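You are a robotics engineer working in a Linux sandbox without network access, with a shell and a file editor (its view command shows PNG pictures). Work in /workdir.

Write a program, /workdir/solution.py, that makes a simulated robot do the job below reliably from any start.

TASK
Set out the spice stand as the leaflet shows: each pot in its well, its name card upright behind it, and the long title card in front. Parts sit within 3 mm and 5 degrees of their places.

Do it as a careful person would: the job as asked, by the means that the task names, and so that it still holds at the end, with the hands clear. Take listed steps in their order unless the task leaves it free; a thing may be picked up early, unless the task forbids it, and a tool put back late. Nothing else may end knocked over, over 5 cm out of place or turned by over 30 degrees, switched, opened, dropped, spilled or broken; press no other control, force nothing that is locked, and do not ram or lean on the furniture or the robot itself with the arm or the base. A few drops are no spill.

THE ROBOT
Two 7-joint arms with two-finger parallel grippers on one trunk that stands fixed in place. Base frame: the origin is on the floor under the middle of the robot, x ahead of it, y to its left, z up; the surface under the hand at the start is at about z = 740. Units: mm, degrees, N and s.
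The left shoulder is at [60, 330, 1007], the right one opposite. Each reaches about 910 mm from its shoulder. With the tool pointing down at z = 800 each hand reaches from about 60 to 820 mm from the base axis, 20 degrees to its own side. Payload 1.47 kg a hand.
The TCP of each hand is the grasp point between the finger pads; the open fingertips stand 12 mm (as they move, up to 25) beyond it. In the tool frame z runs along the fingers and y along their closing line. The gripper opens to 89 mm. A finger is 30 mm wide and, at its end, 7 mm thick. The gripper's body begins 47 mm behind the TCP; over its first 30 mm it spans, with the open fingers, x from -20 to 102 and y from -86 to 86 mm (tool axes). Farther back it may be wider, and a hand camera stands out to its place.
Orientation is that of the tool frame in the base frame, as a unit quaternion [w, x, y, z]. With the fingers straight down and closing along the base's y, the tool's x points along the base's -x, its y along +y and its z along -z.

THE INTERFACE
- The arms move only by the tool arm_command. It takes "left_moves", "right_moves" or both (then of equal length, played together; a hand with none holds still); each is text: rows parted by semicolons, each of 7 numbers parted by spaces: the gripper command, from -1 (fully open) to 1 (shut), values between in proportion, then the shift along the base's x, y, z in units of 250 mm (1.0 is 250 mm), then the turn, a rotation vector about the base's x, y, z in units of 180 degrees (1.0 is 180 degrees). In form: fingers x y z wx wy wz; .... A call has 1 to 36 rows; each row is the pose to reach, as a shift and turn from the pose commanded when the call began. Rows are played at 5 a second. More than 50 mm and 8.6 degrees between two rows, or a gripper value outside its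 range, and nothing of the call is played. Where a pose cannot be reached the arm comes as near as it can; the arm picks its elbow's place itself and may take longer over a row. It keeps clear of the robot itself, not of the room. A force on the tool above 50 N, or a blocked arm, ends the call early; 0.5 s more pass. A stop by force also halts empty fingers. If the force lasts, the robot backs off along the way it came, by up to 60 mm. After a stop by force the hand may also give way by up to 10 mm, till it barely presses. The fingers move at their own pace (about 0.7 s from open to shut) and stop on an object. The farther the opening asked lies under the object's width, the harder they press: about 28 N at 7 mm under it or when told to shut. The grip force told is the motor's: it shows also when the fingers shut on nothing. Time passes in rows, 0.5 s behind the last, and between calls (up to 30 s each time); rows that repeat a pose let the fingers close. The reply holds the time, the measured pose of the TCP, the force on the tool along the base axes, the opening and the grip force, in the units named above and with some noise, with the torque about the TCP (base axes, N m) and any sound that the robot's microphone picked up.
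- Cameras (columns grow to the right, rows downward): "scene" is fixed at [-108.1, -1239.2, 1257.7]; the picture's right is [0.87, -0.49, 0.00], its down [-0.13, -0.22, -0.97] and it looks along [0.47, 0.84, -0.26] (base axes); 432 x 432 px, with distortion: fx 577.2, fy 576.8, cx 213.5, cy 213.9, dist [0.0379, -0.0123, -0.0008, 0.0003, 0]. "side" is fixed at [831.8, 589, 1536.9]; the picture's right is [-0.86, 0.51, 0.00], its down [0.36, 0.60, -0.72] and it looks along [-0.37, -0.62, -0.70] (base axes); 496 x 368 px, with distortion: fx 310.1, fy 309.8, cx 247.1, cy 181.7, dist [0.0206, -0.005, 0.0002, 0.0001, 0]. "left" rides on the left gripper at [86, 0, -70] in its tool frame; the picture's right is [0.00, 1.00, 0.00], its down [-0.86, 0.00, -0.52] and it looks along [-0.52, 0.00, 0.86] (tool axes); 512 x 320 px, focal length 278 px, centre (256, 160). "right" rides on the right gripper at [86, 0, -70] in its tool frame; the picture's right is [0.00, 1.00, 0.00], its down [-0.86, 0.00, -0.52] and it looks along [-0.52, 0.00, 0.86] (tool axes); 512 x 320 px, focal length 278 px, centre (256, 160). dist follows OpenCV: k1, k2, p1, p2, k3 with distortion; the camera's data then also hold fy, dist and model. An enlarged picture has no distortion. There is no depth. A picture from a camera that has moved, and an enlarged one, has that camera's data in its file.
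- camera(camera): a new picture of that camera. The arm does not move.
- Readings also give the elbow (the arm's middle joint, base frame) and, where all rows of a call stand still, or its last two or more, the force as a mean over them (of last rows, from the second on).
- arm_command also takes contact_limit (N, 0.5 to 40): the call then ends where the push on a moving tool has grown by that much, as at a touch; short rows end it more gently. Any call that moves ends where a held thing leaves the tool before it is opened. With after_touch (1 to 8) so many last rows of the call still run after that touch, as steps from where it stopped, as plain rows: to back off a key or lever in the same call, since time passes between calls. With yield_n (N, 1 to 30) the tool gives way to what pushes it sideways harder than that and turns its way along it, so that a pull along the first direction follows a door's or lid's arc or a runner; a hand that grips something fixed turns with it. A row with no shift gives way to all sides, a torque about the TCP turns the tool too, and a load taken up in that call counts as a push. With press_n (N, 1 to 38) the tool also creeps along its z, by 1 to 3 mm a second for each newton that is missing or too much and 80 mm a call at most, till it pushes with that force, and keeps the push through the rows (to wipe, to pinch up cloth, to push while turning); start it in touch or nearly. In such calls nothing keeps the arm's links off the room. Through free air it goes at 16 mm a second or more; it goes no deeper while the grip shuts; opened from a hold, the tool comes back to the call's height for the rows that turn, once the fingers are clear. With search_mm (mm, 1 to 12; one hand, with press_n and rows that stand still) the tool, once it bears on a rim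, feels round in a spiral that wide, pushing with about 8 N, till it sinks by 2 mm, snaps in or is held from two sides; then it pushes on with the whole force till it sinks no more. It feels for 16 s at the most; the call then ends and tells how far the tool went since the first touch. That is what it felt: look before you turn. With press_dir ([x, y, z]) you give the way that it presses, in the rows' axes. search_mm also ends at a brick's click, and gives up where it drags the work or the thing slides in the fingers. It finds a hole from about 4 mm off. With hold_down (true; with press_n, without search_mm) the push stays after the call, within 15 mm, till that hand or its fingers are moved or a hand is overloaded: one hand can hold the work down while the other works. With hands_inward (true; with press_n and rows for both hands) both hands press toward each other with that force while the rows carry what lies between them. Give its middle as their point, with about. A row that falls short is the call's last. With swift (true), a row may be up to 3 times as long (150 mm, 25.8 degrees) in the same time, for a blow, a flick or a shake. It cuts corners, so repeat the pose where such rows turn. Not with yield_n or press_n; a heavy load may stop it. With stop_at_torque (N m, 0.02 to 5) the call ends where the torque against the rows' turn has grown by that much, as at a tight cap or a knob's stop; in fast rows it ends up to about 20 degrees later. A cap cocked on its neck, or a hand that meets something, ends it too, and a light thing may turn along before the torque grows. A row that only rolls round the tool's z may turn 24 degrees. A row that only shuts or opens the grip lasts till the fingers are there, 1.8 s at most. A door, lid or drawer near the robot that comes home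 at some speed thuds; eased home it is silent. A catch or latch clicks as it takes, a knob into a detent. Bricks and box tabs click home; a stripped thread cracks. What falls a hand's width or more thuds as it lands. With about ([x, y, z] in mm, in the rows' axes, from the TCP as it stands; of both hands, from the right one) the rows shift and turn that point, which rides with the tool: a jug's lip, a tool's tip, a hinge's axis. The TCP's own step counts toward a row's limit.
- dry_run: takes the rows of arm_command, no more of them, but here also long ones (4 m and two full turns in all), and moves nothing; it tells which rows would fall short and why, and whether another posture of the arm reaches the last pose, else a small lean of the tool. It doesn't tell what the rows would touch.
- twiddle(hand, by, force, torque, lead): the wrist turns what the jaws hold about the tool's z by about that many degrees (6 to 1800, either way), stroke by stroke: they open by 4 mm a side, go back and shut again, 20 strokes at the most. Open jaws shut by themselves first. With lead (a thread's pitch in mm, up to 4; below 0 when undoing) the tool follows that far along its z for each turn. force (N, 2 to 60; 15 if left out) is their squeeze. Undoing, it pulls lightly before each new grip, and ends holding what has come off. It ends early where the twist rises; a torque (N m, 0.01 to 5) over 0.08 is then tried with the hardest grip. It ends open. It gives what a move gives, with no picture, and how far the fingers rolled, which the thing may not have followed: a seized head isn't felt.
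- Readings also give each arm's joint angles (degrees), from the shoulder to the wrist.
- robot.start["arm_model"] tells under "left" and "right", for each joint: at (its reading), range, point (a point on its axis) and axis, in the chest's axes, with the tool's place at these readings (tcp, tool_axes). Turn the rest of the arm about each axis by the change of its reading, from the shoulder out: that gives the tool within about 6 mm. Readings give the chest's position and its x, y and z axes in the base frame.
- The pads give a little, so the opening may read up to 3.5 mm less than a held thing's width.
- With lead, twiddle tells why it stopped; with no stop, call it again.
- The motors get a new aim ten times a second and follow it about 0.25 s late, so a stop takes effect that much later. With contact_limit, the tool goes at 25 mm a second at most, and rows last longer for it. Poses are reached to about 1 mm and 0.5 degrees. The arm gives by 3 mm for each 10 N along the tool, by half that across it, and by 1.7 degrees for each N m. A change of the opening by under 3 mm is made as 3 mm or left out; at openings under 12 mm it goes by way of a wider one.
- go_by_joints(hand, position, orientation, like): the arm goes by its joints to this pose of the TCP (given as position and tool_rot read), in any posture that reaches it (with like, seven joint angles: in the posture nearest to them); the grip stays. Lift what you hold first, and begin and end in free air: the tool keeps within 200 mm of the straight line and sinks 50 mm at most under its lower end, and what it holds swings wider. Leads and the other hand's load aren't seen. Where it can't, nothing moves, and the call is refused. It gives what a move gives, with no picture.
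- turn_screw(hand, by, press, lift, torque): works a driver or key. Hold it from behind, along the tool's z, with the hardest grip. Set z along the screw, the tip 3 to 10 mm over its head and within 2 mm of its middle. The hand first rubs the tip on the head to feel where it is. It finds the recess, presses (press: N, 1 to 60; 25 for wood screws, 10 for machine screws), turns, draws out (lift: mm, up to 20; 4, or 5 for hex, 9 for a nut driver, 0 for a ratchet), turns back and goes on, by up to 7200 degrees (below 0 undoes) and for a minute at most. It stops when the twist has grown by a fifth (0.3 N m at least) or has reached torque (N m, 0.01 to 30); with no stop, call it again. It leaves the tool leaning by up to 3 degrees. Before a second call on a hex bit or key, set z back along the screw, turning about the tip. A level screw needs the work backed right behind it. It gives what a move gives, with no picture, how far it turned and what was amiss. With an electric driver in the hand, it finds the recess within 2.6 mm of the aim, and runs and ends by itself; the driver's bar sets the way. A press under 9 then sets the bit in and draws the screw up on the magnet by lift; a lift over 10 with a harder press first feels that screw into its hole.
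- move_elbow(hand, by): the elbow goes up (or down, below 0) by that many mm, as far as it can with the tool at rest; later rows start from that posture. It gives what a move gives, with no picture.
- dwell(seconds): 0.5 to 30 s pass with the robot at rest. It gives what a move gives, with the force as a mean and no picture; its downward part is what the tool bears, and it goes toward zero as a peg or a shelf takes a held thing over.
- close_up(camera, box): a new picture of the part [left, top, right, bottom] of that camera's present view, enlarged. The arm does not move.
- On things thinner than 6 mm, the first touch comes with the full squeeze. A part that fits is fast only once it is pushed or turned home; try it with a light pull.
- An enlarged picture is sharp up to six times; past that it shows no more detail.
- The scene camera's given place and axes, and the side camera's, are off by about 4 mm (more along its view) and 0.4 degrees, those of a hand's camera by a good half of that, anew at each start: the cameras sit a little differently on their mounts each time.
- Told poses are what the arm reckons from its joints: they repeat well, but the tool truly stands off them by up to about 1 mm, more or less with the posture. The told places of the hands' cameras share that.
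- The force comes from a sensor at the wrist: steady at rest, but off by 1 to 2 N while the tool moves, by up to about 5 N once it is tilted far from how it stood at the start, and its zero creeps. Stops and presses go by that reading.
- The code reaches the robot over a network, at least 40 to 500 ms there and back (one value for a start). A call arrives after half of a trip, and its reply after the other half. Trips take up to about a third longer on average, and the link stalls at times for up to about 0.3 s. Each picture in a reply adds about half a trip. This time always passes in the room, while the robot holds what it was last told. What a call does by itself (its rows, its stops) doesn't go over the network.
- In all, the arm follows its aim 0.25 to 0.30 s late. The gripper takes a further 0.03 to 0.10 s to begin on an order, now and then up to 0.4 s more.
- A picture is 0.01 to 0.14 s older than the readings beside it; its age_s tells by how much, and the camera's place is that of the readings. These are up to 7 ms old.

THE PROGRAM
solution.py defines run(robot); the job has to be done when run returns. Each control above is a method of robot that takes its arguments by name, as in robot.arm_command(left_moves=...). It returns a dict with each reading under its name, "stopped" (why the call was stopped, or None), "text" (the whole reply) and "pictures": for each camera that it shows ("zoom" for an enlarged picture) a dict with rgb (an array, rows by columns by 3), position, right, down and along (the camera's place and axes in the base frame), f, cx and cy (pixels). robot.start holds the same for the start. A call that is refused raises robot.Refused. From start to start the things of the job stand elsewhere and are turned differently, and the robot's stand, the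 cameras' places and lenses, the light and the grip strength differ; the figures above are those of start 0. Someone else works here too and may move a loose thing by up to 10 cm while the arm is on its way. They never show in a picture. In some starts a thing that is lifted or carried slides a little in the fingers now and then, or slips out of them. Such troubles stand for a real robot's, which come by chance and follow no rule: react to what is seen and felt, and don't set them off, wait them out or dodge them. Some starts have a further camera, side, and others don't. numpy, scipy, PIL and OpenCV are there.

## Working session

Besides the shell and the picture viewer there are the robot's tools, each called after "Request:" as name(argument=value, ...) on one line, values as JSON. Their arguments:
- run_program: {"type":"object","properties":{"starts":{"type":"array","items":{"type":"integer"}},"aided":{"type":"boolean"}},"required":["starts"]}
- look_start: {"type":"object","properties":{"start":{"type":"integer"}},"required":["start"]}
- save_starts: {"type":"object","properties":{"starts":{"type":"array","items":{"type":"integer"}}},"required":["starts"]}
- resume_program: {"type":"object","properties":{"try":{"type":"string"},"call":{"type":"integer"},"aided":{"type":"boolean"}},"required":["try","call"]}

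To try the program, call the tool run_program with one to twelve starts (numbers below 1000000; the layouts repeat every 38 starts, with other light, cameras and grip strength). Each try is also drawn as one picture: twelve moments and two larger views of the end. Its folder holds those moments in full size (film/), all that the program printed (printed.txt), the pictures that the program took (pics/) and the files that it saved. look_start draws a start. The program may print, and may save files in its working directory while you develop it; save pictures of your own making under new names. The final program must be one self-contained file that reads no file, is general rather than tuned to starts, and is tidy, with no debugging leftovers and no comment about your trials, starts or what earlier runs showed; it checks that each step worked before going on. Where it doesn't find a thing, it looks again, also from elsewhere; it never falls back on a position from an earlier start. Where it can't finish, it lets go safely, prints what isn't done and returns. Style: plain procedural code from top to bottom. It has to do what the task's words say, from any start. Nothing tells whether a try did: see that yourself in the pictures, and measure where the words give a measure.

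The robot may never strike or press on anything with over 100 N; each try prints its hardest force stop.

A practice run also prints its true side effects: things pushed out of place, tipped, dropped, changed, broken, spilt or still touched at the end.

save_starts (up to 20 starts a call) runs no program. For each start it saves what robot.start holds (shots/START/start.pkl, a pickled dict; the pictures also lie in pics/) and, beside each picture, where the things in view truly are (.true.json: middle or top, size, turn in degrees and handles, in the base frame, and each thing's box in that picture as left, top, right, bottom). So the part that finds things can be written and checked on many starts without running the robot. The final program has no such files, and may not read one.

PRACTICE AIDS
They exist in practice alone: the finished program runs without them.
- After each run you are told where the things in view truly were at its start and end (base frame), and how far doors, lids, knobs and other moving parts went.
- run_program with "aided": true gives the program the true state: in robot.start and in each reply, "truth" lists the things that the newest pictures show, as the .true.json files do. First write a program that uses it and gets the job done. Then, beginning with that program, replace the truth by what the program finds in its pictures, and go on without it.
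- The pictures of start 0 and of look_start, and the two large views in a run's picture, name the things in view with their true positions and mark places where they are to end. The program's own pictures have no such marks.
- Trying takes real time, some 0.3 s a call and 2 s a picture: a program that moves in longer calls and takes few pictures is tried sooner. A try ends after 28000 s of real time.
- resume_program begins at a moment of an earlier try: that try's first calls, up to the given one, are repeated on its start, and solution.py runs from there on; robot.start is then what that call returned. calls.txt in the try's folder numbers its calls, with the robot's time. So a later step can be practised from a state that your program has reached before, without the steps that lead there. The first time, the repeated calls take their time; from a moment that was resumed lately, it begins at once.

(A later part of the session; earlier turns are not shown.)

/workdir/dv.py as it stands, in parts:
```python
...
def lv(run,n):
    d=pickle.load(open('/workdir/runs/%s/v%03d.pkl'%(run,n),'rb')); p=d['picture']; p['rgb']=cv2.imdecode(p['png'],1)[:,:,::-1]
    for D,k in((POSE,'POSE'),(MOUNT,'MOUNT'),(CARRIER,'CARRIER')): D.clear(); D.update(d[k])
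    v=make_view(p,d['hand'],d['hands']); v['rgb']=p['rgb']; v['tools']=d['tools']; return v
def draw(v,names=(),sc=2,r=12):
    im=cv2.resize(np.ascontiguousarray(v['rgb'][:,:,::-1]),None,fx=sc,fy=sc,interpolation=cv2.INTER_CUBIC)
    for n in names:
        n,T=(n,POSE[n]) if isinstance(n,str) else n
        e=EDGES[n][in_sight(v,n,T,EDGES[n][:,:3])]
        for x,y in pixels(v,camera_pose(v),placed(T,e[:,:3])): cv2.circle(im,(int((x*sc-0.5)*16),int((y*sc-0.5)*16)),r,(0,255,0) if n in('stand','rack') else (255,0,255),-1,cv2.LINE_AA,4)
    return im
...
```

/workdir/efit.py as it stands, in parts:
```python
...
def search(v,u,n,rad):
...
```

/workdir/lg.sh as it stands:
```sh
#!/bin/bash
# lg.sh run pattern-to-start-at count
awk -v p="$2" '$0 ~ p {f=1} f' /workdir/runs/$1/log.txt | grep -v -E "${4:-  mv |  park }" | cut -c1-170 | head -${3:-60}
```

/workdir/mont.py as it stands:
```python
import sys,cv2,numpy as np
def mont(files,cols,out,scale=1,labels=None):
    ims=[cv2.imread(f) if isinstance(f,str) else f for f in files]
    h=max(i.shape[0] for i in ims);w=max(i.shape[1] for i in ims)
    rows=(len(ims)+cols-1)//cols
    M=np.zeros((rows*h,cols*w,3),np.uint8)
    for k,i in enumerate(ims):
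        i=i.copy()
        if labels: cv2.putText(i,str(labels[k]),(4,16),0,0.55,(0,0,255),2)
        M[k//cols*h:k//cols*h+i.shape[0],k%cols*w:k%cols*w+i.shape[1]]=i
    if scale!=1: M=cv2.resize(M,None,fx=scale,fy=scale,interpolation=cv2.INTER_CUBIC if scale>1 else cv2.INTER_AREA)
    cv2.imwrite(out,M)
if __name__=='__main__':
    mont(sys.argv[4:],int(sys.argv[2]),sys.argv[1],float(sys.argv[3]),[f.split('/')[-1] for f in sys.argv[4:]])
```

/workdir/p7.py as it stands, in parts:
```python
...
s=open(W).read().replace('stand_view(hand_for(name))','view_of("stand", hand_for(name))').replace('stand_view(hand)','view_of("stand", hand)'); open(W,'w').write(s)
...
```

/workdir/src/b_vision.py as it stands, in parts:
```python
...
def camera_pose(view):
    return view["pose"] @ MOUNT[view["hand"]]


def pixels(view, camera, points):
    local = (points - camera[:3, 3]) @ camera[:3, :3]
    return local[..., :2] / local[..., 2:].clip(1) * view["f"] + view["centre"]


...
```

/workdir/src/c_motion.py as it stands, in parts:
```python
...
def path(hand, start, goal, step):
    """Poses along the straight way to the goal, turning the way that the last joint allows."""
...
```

View /workdir/runs/059_start12/film.png

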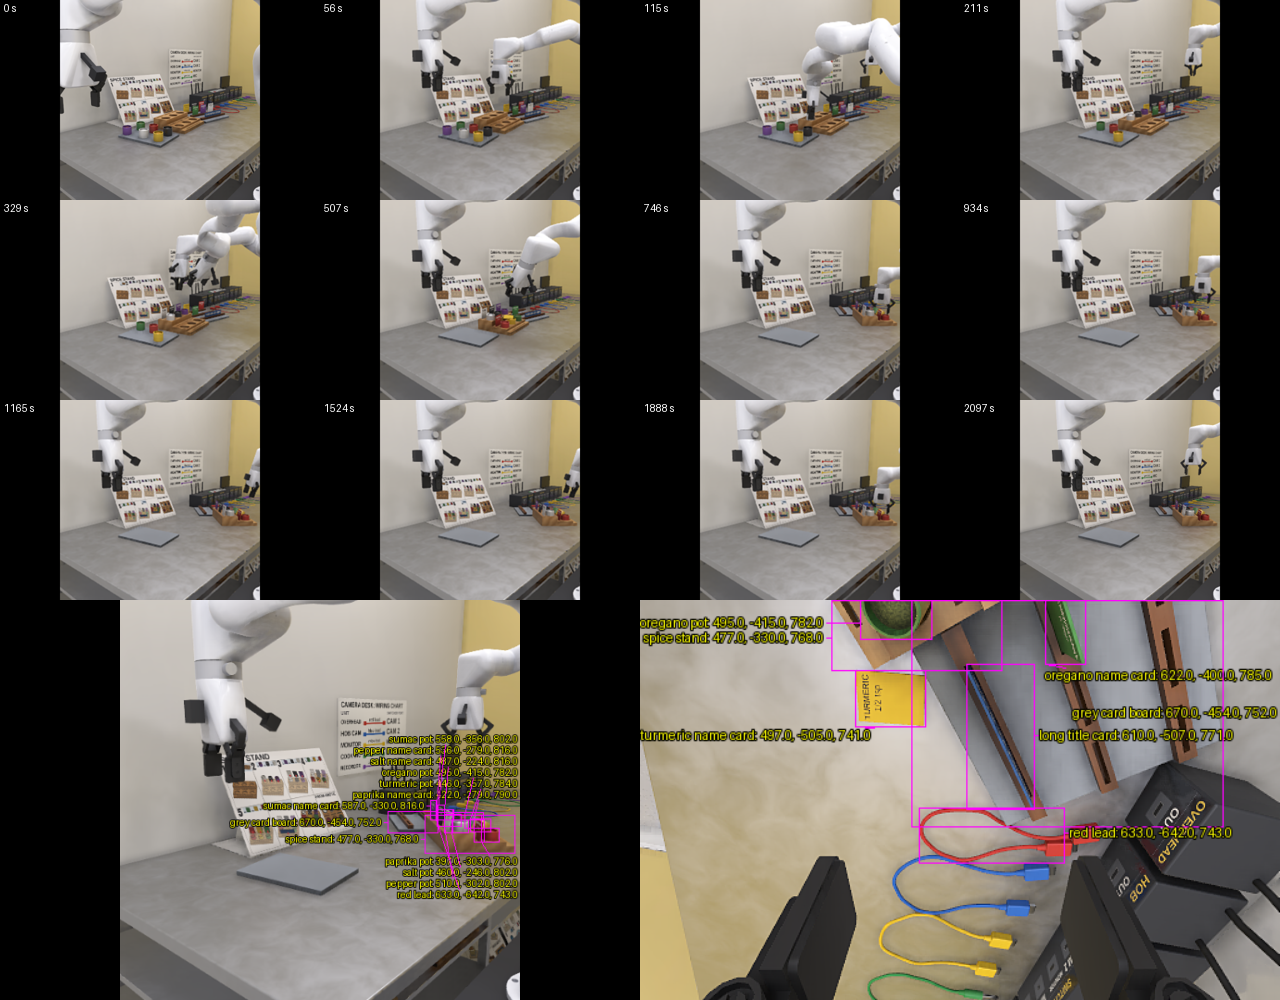

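```bash
cd /workdir && ./lg.sh 059_start10 "DROP paprika" 50 | cut -c1-130; for s in 2 3 5 6 7 8 9 10; do grep -A14 "LANDED" runs/059_start$s/log.txt | tail -15 | grep -m1 -o "fit v[0-9]*"; done; for s in 2 3 5 7 8 10; do echo $s; tac runs/059_start$s/log.txt | awk '/LANDED/{exit} {print}' | tac | grep TUMBLED | head -9 | cut -c8-130; done
```

```text
 690.3 DROP paprika card [ 770. -366.  871.]
right joints allow a turn about the tool's z of: [280.0, -90.0]
chest position: [0.0, -0.1, 1007.1]
chest axes: [[1.0, 0.0, 0.0], [0.0, 1.0, 0.0], [0.0, 0.0, 1.0]]
heard: thud
 692.1 LANDED TRUE [732.0, -364.0, 760.0] 102
Trouble: the paprika card was let fall.
 692.1 REGROUP None lost {'paprika card': array([ 770., -365.,  870.])}  right joints allow a turn about the tool's z of: [280.0, 
 702.0   fit v57 stand [619.1 -35.1 740.   -0.   -0.  -94.9] q 0.86
 702.0 PULL [0. 0. 0.]
 702.0 PART paprika card
 710.7   fit v58 rack [ 689.8 -289.6  740.    -0.    -0.   -93.1] q 0.84
 718.3   fit v59 rack [ 690.2 -289.2  740.    -0.    -0.   -92.9] q 0.87
 725.0   fit v60 rack [ 690.1 -289.4  740.    -0.    -0.   -93. ] q 0.81
 735.2   fit v61 rack [ 690.6 -289.3  740.    -0.    -0.   -92.9] q 0.80
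 744.3   fit v62 rack [ 689.9 -289.3  740.    -0.    -0.   -93.1] q 0.83
 747.6 TUMBLED v63 paprika card [ 722. -362.  758.] tilt 82 top 170 q 0.95 True TRUE [732.0, -364.0, 760.0] 102
 747.6 TUMBLED v63 paprika card [ 722. -614.  730.] tilt 120 top -136 q 0.55 True TRUE [732.0, -364.0, 760.0] 102
 747.6 TUMBLED v63 paprika card [ 727. -539.  722.] tilt 61 top 46 q 0.63 True TRUE [732.0, -364.0, 760.0] 102
 758.6 TUMBLED v64 paprika card [ 733. -365.  759.] tilt 101 top 176 q 0.96 True TRUE [732.0, -364.0, 760.0] 102
 765.5 TUMBLED v65 paprika card [ 731. -357.  769.] tilt 101 top 176 q 0.92 True TRUE [732.0, -364.0, 760.0] 102
 771.5 TUMBLED v66 paprika card [ 735. -368.  755.] tilt 101 top 176 q 0.85 True TRUE [732.0, -364.0, 760.0] 102
 789.5   lower short -0.2
 804.5 EDGE 246.7
 804.5 SLIDE paprika card op 56 [ 735. -368.  774.] turn 44 to [ 502. -572.  774.]
 817.1   lower short 5.1
 833.6 TUMBLED v67 paprika card [ 538. -610.  802.] tilt 111 top 138 q 0.59 False TRUE [682.0, -446.0, 741.0] 90
 839.9 TUMBLED v68 paprika card [ 565. -599.  774.] tilt 121 top -41 q 0.58 False TRUE [682.0, -446.0, 741.0] 90
 847.1 TUMBLED v69 paprika card [ 551. -601.  745.] tilt 91 top 140 q 0.60 True TRUE [682.0, -446.0, 741.0] 90
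 853.5 TUMBLED v70 paprika card [ 685. -445.  739.] tilt 90 top 149 q 0.92 True TRUE [682.0, -446.0, 741.0] 90
 853.5 TUMBLED v70 paprika card [ 660. -556.  805.] tilt 85 top 96 q 0.50 False TRUE [682.0, -446.0, 741.0] 90
 853.5 TUMBLED v70 paprika card [ 680. -622.  789.] tilt 91 top 85 q 0.57 False TRUE [682.0, -446.0, 741.0] 90
 865.1 TUMBLED v71 paprika card [ 683. -446.  741.] tilt 90 top 148 q 0.98 True TRUE [682.0, -446.0, 741.0] 90
 871.0 TUMBLED v72 paprika card [ 683. -446.  741.] tilt 89 top 149 q 0.98 True TRUE [682.0, -446.0, 741.0] 90
 871.0 SLIDE paprika card op 72 [ 683. -446.  758.] turn -68 to [ 438. -637.  758.]
 885.3   lower short 4.9
 902.9 TUMBLED v73 paprika card [ 458. -658.  774.] tilt 138 top 71 q 0.52 False TRUE [642.0, -482.0, 741.0] 90
 909.1 TUMBLED v74 paprika card [ 471. -602.  793.] tilt 31 top 20 q 0.57 False TRUE [642.0, -482.0, 741.0] 90
 915.1 TUMBLED v75 paprika card [ 511. -638.  771.] tilt 88 top 51 q 0.33 False TRUE [642.0, -482.0, 741.0] 90
 924.5 TUMBLED v76 paprika card [ 643. -482.  741.] tilt 90 top -149 q 0.93 True TRUE [642.0, -482.0, 741.0] 90
 924.5 TUMBLED v76 paprika card [ 529. -504.  721.] tilt 134 top -77 q 0.60 True TRUE [642.0, -482.0, 741.0] 90
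 924.5 TUMBLED v76 paprika card [ 680. -553.  728.] tilt 99 top -142 q 0.60 True TRUE [642.0, -482.0, 741.0] 90
 936.9 TUMBLED v77 paprika card [ 643. -482.  741.] tilt 89 top -149 q 0.99 True TRUE [642.0, -482.0, 741.0] 90
 942.6 TUMBLED v78 paprika card [ 642. -482.  741.] tilt 89 top -149 q 0.98 True TRUE [642.0, -482.0, 741.0] 90
 942.6 SLIDE paprika card op 72 [ 642. -482.  758.] turn -7 to [ 396. -670.  758.]
 959.0   lower short 5.1
 975.3 TUMBLED v79 paprika card [ 403. -673.  740.] tilt 90 top -142 q 0.98 True TRUE [402.0, -673.0, 741.0] 90
 981.2 TUMBLED v80 paprika card [ 403. -672.  741.] tilt 89 top -142 q 0.99 True TRUE [402.0, -673.0, 741.0] 90
 981.2 SLIDE paprika card op 72 [ 403. -672.  758.] turn 6 to [ 360. -698.  758.]
 996.3   lower short 8.0
fit v58
fit v42
fit v58
fit v52
fit v53
fit v58
fit v31
fit v57
2
TUMBLED v64 title card [515. -76. 745.] tilt 137 top 164 q 0.80 False TRUE [468.0, 3.0, 751.0] 121
TUMBLED v64 title card [450.  12. 785.] tilt 147 top -178 q 0.85 True TRUE [468.0, 3.0, 751.0] 121
TUMBLED v64 title card [469.   3. 749.] tilt 116 top 179 q 0.97 True TRUE [468.0, 3.0, 751.0] 121
TUMBLED v65 title card [468.  -1. 747.] tilt 119 top 179 q 0.98 True TRUE [468.0, 3.0, 751.0] 121
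TUMBLED v66 title card [469.   7. 747.] tilt 119 top 179 q 0.98 True TRUE [468.0, 3.0, 751.0] 121
TUMBLED v67 title card [465. -14. 704.] tilt 80 top 179 q 0.92 True TRUE [468.0, 3.0, 751.0] 121
TUMBLED v68 title card [468.  17. 736.] tilt 115 top 179 q 0.98 True TRUE [468.0, 3.0, 751.0] 121
TUMBLED v69 title card [469.   3. 751.] tilt 120 top 179 q 0.97 True TRUE [468.0, 3.0, 751.0] 121
TUMBLED v76 title card [487. -32. 718.] tilt 120 top -179 q 0.83 True TRUE [468.0, 3.0, 751.0] 121
3
TUMBLED v48 paprika card [586.  31. 769.] tilt 69 top 110 q 0.79 True TRUE [591.0, 13.0, 792.0] 50
TUMBLED v48 paprika card [607.  32. 767.] tilt 72 top 107 q 0.90 False TRUE [591.0, 13.0, 792.0] 50
TUMBLED v48 paprika card [596.   6. 758.] tilt 95 top -81 q 0.80 True TRUE [591.0, 13.0, 792.0] 50
TUMBLED v49 paprika card [590.   5. 775.] tilt 85 top -87 q 0.45 True TRUE [591.0, 13.0, 792.0] 50
TUMBLED v50 paprika card [591.  33. 757.] tilt 65 top 93 q 0.72 False TRUE [591.0, 13.0, 792.0] 50
TUMBLED v51 paprika card [613.  51. 763.] tilt 87 top 2 q 0.87 False TRUE [591.0, 13.0, 792.0] 50
TUMBLED v52 paprika card [583.  35. 775.] tilt 96 top -179 q 0.85 True TRUE [591.0, 13.0, 792.0] 50
TUMBLED v53 paprika card [591.   3. 792.] tilt 48 top -82 q 0.61 True TRUE [591.0, 13.0, 792.0] 50
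TUMBLED v54 paprika card [560. -15. 761.] tilt 49 top -176 q 0.98 True TRUE [591.0, 13.0, 792.0] 50
5
7
TUMBLED v59 pepper card [681.  37. 773.] tilt 96 top 92 q 0.00 False TRUE [678.0, -23.0, 814.0] 77
TUMBLED v59 pepper card [753. -18. 724.] tilt 57 top -80 q 0.95 True TRUE [678.0, -23.0, 814.0] 77
TUMBLED v59 pepper card [961. -24. 741.] tilt 46 top -25 q 0.68 False TRUE [678.0, -23.0, 814.0] 77
TUMBLED v60 pepper card [676.   4. 740.] tilt 80 top 107 q 0.96 True TRUE [678.0, -23.0, 814.0] 77
TUMBLED v61 pepper card [663.  67. 768.] tilt 81 top -171 q 0.62 True TRUE [678.0, -23.0, 814.0] 77
TUMBLED v62 pepper card [658.  48. 783.] tilt 61 top -88 q 0.61 False TRUE [678.0, -23.0, 814.0] 77
TUMBLED v63 pepper card [673.  26. 765.] tilt 37 top 54 q 0.00 False TRUE [678.0, -23.0, 814.0] 77
TUMBLED v64 pepper card [681.  19. 774.] tilt 124 top -101 q 0.00 False TRUE [678.0, -23.0, 814.0] 77
TUMBLED v65 pepper card [725. -40. 758.] tilt 108 top 112 q 0.92 True TRUE [678.0, -23.0, 814.0] 77
8
TUMBLED v64 title card [602.  18. 733.] tilt 143 top 169 q 0.00 False TRUE [561.0, -66.0, 798.0] 23
TUMBLED v64 title card [620. -75. 722.] tilt 25 top -50 q 0.98 True TRUE [561.0, -66.0, 798.0] 23
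TUMBLED v64 title card [635. -44. 716.] tilt 79 top -9 q 0.98 True TRUE [561.0, -66.0, 798.0] 23
TUMBLED v65 title card [602. -77. 748.] tilt 55 top -15 q 0.97 True TRUE [561.0, -66.0, 798.0] 23
TUMBLED v66 title card [609. -74. 723.] tilt 52 top -17 q 0.96 True TRUE [561.0, -66.0, 798.0] 23
TUMBLED v67 title card [ 579. -130.  759.] tilt 90 top 1 q 0.67 False TRUE [561.0, -66.0, 798.0] 23
TUMBLED v68 title card [551. -77. 723.] tilt 72 top -171 q 0.74 True TRUE [561.0, -66.0, 798.0] 23
TUMBLED v69 title card [571. -99. 739.] tilt 115 top 11 q 0.74 False TRUE [561.0, -66.0, 798.0] 23
TUMBLED v70 title card [615. -36. 755.] tilt 24 top -49 q 0.88 True TRUE [561.0, -66.0, 798.0] 23
10
TUMBLED v63 paprika card [ 722. -362.  758.] tilt 82 top 170 q 0.95 True TRUE [732.0, -364.0, 760.0] 102
TUMBLED v63 paprika card [ 722. -614.  730.] tilt 120 top -136 q 0.55 True TRUE [732.0, -364.0, 760.0] 102
TUMBLED v63 paprika card [ 727. -539.  722.] tilt 61 top 46 q 0.63 True TRUE [732.0, -364.0, 760.0] 102
TUMBLED v64 paprika card [ 733. -365.  759.] tilt 101 top 176 q 0.96 True TRUE [732.0, -364.0, 760.0] 102
TUMBLED v65 paprika card [ 731. -357.  769.] tilt 101 top 176 q 0.92 True TRUE [732.0, -364.0, 760.0] 102
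TUMBLED v66 paprika card [ 735. -368.  755.] tilt 101 top 176 q 0.85 True TRUE [732.0, -364.0, 760.0] 102
TUMBLED v67 paprika card [ 538. -610.  802.] tilt 111 top 138 q 0.59 False TRUE [682.0, -446.0, 741.0] 90
TUMBLED v68 paprika card [ 565. -599.  774.] tilt 121 top -41 q 0.58 False TRUE [682.0, -446.0, 741.0] 90
TUMBLED v69 paprika card [ 551. -601.  745.] tilt 91 top 140 q 0.60 True TRUE [682.0, -446.0, 741.0] 90
```

```bash
cd /workdir && cat > e17.py <<'EOF'
from dv import *
L=[('059_start2',65),('059_start2',69),('059_start3',49),('059_start3',53),('059_start5',53),('059_start6',54),('059_start7',60),('059_start7',65),('059_start8',65),('059_start8',66),('059_start9',32),('059_start12',58)]
mont([draw(lv(*a),[],1) for a in L],3,'/workdir/v/a.png',1,['%s/%d'%(a[0][9:],a[1]) for a in L])
EOF
python3 e17.py; ./lg.sh 059_start5 "DROP oregano" 30 | cut -c1-130;  ./lg.sh 059_start5 "DROP title" 24 "  park " | cut -c1-130
```

```text
 475.0 DROP oregano card [ 673. -168.  851.]
 476.7 LANDED TRUE [674.0, -168.0, 797.0] 0
Trouble: the oregano card was let fall.
 476.7 REGROUP None lost {'oregano card': array([ 673., -168.,  851.])}  right joints allow a turn about the tool's z of: [270.0, 
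 485.7   fit v50 stand [582.   30.3 740.   -0.   -0.  -90.8] q 0.89
 485.7 PULL [0. 0. 0.]
 485.7 PART oregano card
 493.0   fit v51 rack [ 685.3 -246.7  740.     0.     0.   -84.3] q 0.86
 501.5   fit v52 rack [ 686.1 -246.6  740.     0.     0.   -84.4] q 0.78
 508.5   fit v53 rack [ 685.6 -246.8  740.     0.     0.   -84.4] q 0.90
 508.5   fit v53 oregano card [ 677.  -166.9  761.3    5.3   -4.6  -83.5] q 0.47
 513.2   lower short 0.2
 522.6   fit v54 stand [581.6  30.  740.   -0.   -0.  -90.7] q 0.92
 522.6   fit v55 stand [582.6  30.2 739.9  -0.    0.  -90.8] q 0.94
 522.6 HELD oregano card [ 0.33 -0.    2.24  0.   -0.19 -0.  ]
 528.0   lower short -0.5
 536.9   fit v56 stand [581.3  29.8 740.   -0.   -0.  -90.7] q 0.92
 536.9   fit v56 oregano card [576.  -44.  757.   -0.3   0.2 -90.7] q 0.92
 536.9 SITS v56 oregano card right [-0.2 -0.5  0.  -0.3 -0.1 -0. ] TRUE tilt 0
 536.9 PART title card
 543.4   fit v57 rack [ 685.8 -246.9  740.     0.     0.   -84.3] q 0.94
 543.4   fit v57 title card [ 605.8 -253.8  752.2   -0.1   -0.1  -84.3] q 0.94
 548.1   lower short -0.3
 554.5 DROP title card [ 597. -233.  827.]
 556.1 LANDED TRUE [599.0, -232.0, 783.0] 0
Trouble: the title card was let fall.
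 556.1 REGROUP None lost {'title card': array([ 598., -233.,  827.])}  right joints allow a turn about the tool's z of: [270.0, -1
 568.0   fit v58 stand [582.   30.3 740.   -0.   -0.  -90.8] q 0.88
 568.0 PULL [0. 0. 0.]
 568.0 PART title card
 554.5 DROP title card [ 597. -233.  827.]
 556.1   mv r [ 598. -233.  876.] e [0. 0. 0.] 0.0 sl 164 roll 264 w 7.9 F [-0. -0.  0.] j [-1 20 12]  
 556.1 LANDED TRUE [599.0, -232.0, 783.0] 0
Trouble: the title card was let fall.
 556.1 REGROUP None lost {'title card': array([ 598., -233.,  827.])}  right joints allow a turn about the tool's z of: [270.0, -1
 557.8   mv r [ 597. -232.  955.] e [ 0.2 -0.3 -0.2] 0.0 sl 139 roll 264 w 7.9 F [-0. -0.  0.] j [-1 16 13]  
 560.5   mv l [348.  45. 955.] e [ 0.   0.  -0.3] 0.1 sl 381 roll 47 w 88.8 F [-0. -1. -0.] j [ 28 -28  25]  
 568.0   mv l [ 462.   30. 1025.] e [ 0.1 -0.2  0.1] 0.4 sl 189 roll 37 w 88.8 F [ 0. -1. -0.] j [ 8 -3 31]  
 568.0   fit v58 stand [582.   30.3 740.   -0.   -0.  -90.8] q 0.88
 568.0 PULL [0. 0. 0.]
 568.0 PART title card
 575.1   mv r [ 574. -205. 1025.] e [ 0.2  0.7 -0.1] 0.1 sl 168 roll 326 w 88.4 F [-0. -0.  0.] j [-3  2 19]  
 575.1   fit v59 rack [ 685.5 -246.8  740.     0.     0.   -84.4] q 0.83
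 583.7   mv l [ 505. -262.  928.] e [ 0.2  0.7 -0.1] 0.2 sl 39 roll 83 w 88.8 F [-0. -1. -0.] j [47 51 27]  
 583.7   fit v60 rack [ 685.9 -246.4  740.     0.     0.   -84.4] q 0.77
 587.9   mv l [350.  46. 947.] e [-0.2 -0.1  0.4] 0.4 sl 386 roll 48 w 88.8 F [-0. -1. -0.] j [ 30 -27  22]  
 592.2   mv r [ 604. -232.  874.] e [ 0.4 -0.   0.3] 0.3 sl 157 roll 265 w 14.5 F [-0. -0.  0.] j [ 0 22 11]  
 592.2   fit v61 rack [ 685.8 -246.8  740.     0.     0.   -84.3] q 0.93
 592.2   fit v61 title card [ 605.  -234.7  755.3    1.7   -0.5  -84.4] q 0.66
 594.1   mv r [ 605. -233.  843.] e [ 0.4  0.3 -0.3] 0.3 sl 163 roll 265 w 14.5 F [-0. -0.  0.] j [ 0 24 11]  
 596.1   mv r [ 605. -233.  825.] e [  0.4   0.7 -19.9] 0.2 sl 166 roll 265 w 14.5 F [-0.  0. -0.] j [ 0 26 11] stopped in row 6 (
 596.1   lower short 19.9
 598.6   mv r [ 605. -233.  896.] e [-0.5 -0.5 -1.1] 0.0 sl 152 roll 265 w 14.5 F [ 0. -0.  0.] j [ 0 20 12]  
 599.5   mv l [349.  46. 955.] e [ 0.1  0.  -0.1] 0.3 sl 383 roll 47 w 88.8 F [-0. -0.  0.] j [ 31 -28  21]  
```

View /workdir/v/a.png

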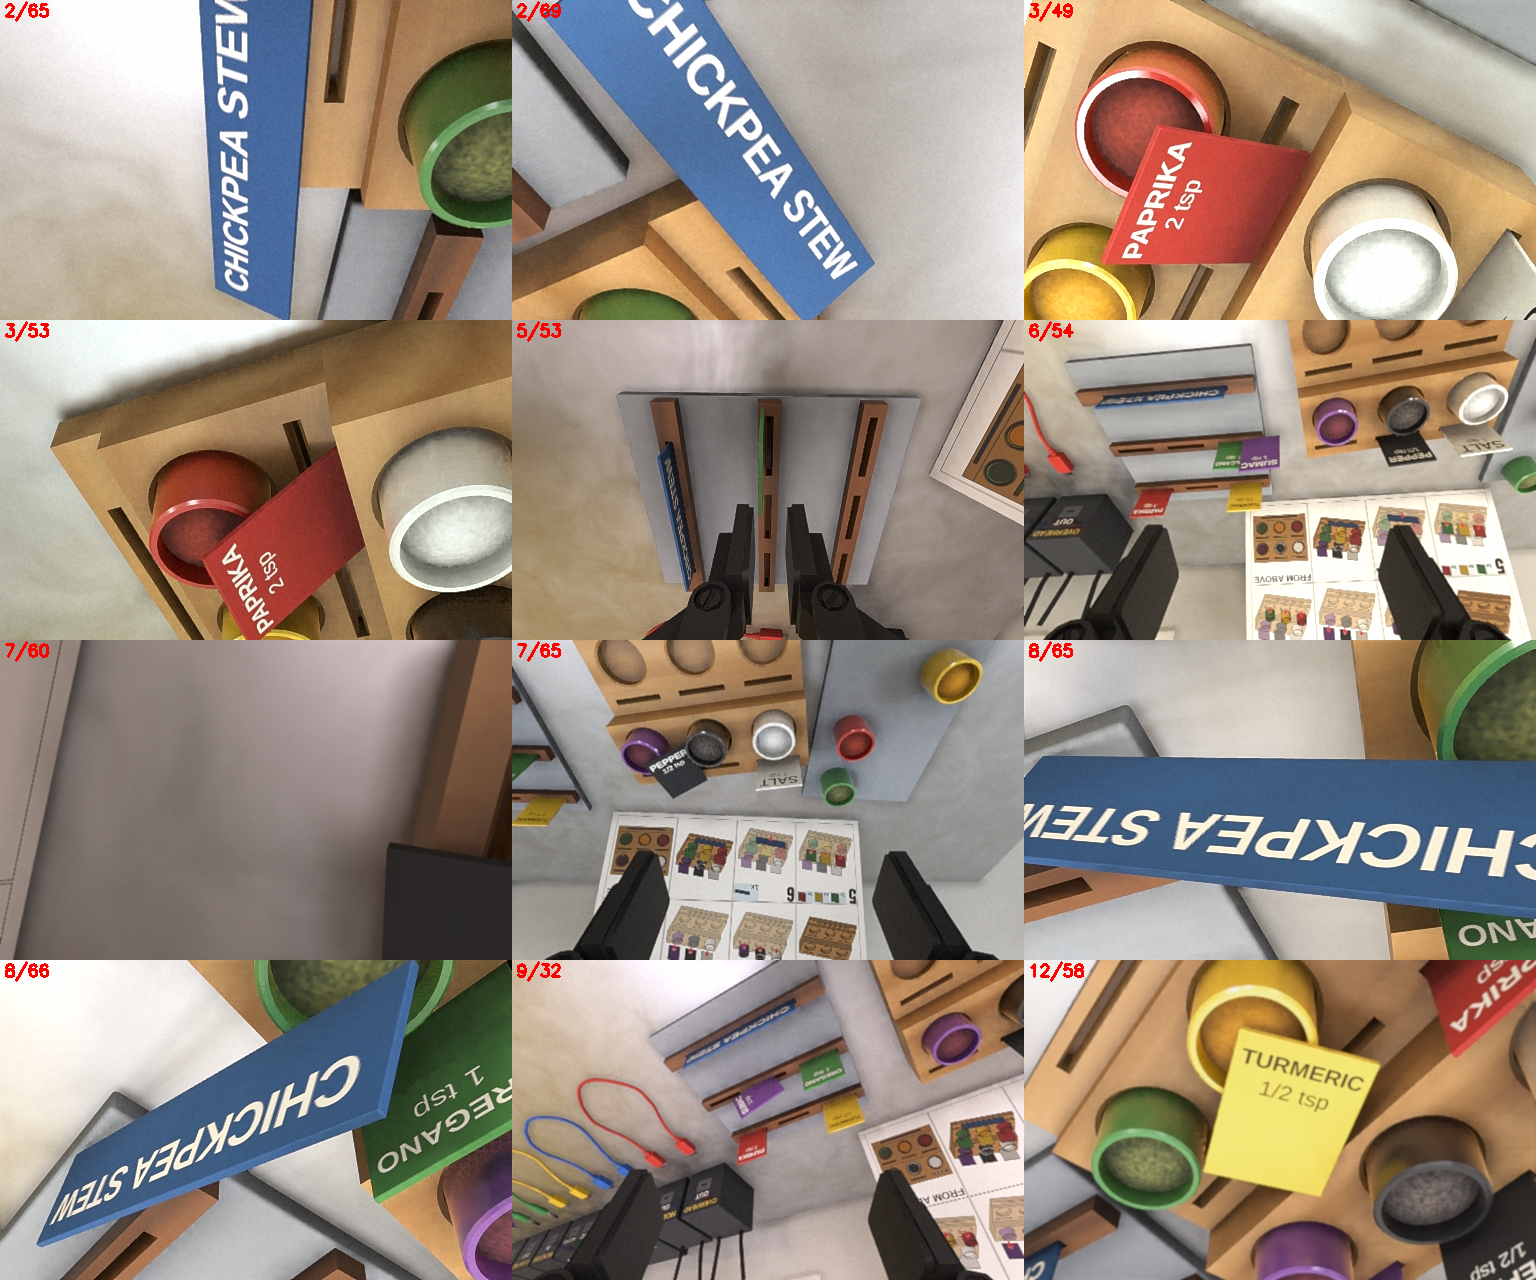

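```bash
cd /workdir && nproc && cat > mkset.py <<'EOF'
from dv import *
import re,os,sys
S=[]
for run in sorted(os.listdir('runs')):
    if int(run[:3])<58 or not os.path.exists('runs/%s/log.txt'%run): continue
    seen={}
    for l in open('runs/%s/log.txt'%run):
        m=re.search(r'TUMBLED v(\d+) (\w+ card) .* TRUE (\[.*\]) (\d+)',l)
        if m: seen[int(m[1])]=(m[2],eval(m[3]),int(m[4]))
    cnt={}
    for n,(name,c,t) in seen.items():
        v=lv(run,n); px=pixels(v,camera_pose(v),np.array(c)); close=v['f']>300
        if not ((px>v['size']*(0.2 if close else 0.05)).all() and (px<v['size']*(0.8 if close else 0.95)).all()): continue
        key=(name,tuple(np.round(np.array(c)/10)),close); cnt[key]=cnt.get(key,0)+1
        if cnt[key]<=(4 if close else 3): S.append((run,n,name,c,t,close))
pickle.dump(S,open('cardset.pkl','wb')); print(len(S),sum(s[5] for s in S))
ov=[s for s in S if not s[5]]
mont([draw(lv(s[0],s[1]),[],0.75) for s in ov[:24]],4,'v/a.png',1,['%s/%d %s'%(s[0][9:],s[1],s[2][:4]) for s in ov[:24]])
EOF
python3 mkset.py
```

```text
2
101 79
```

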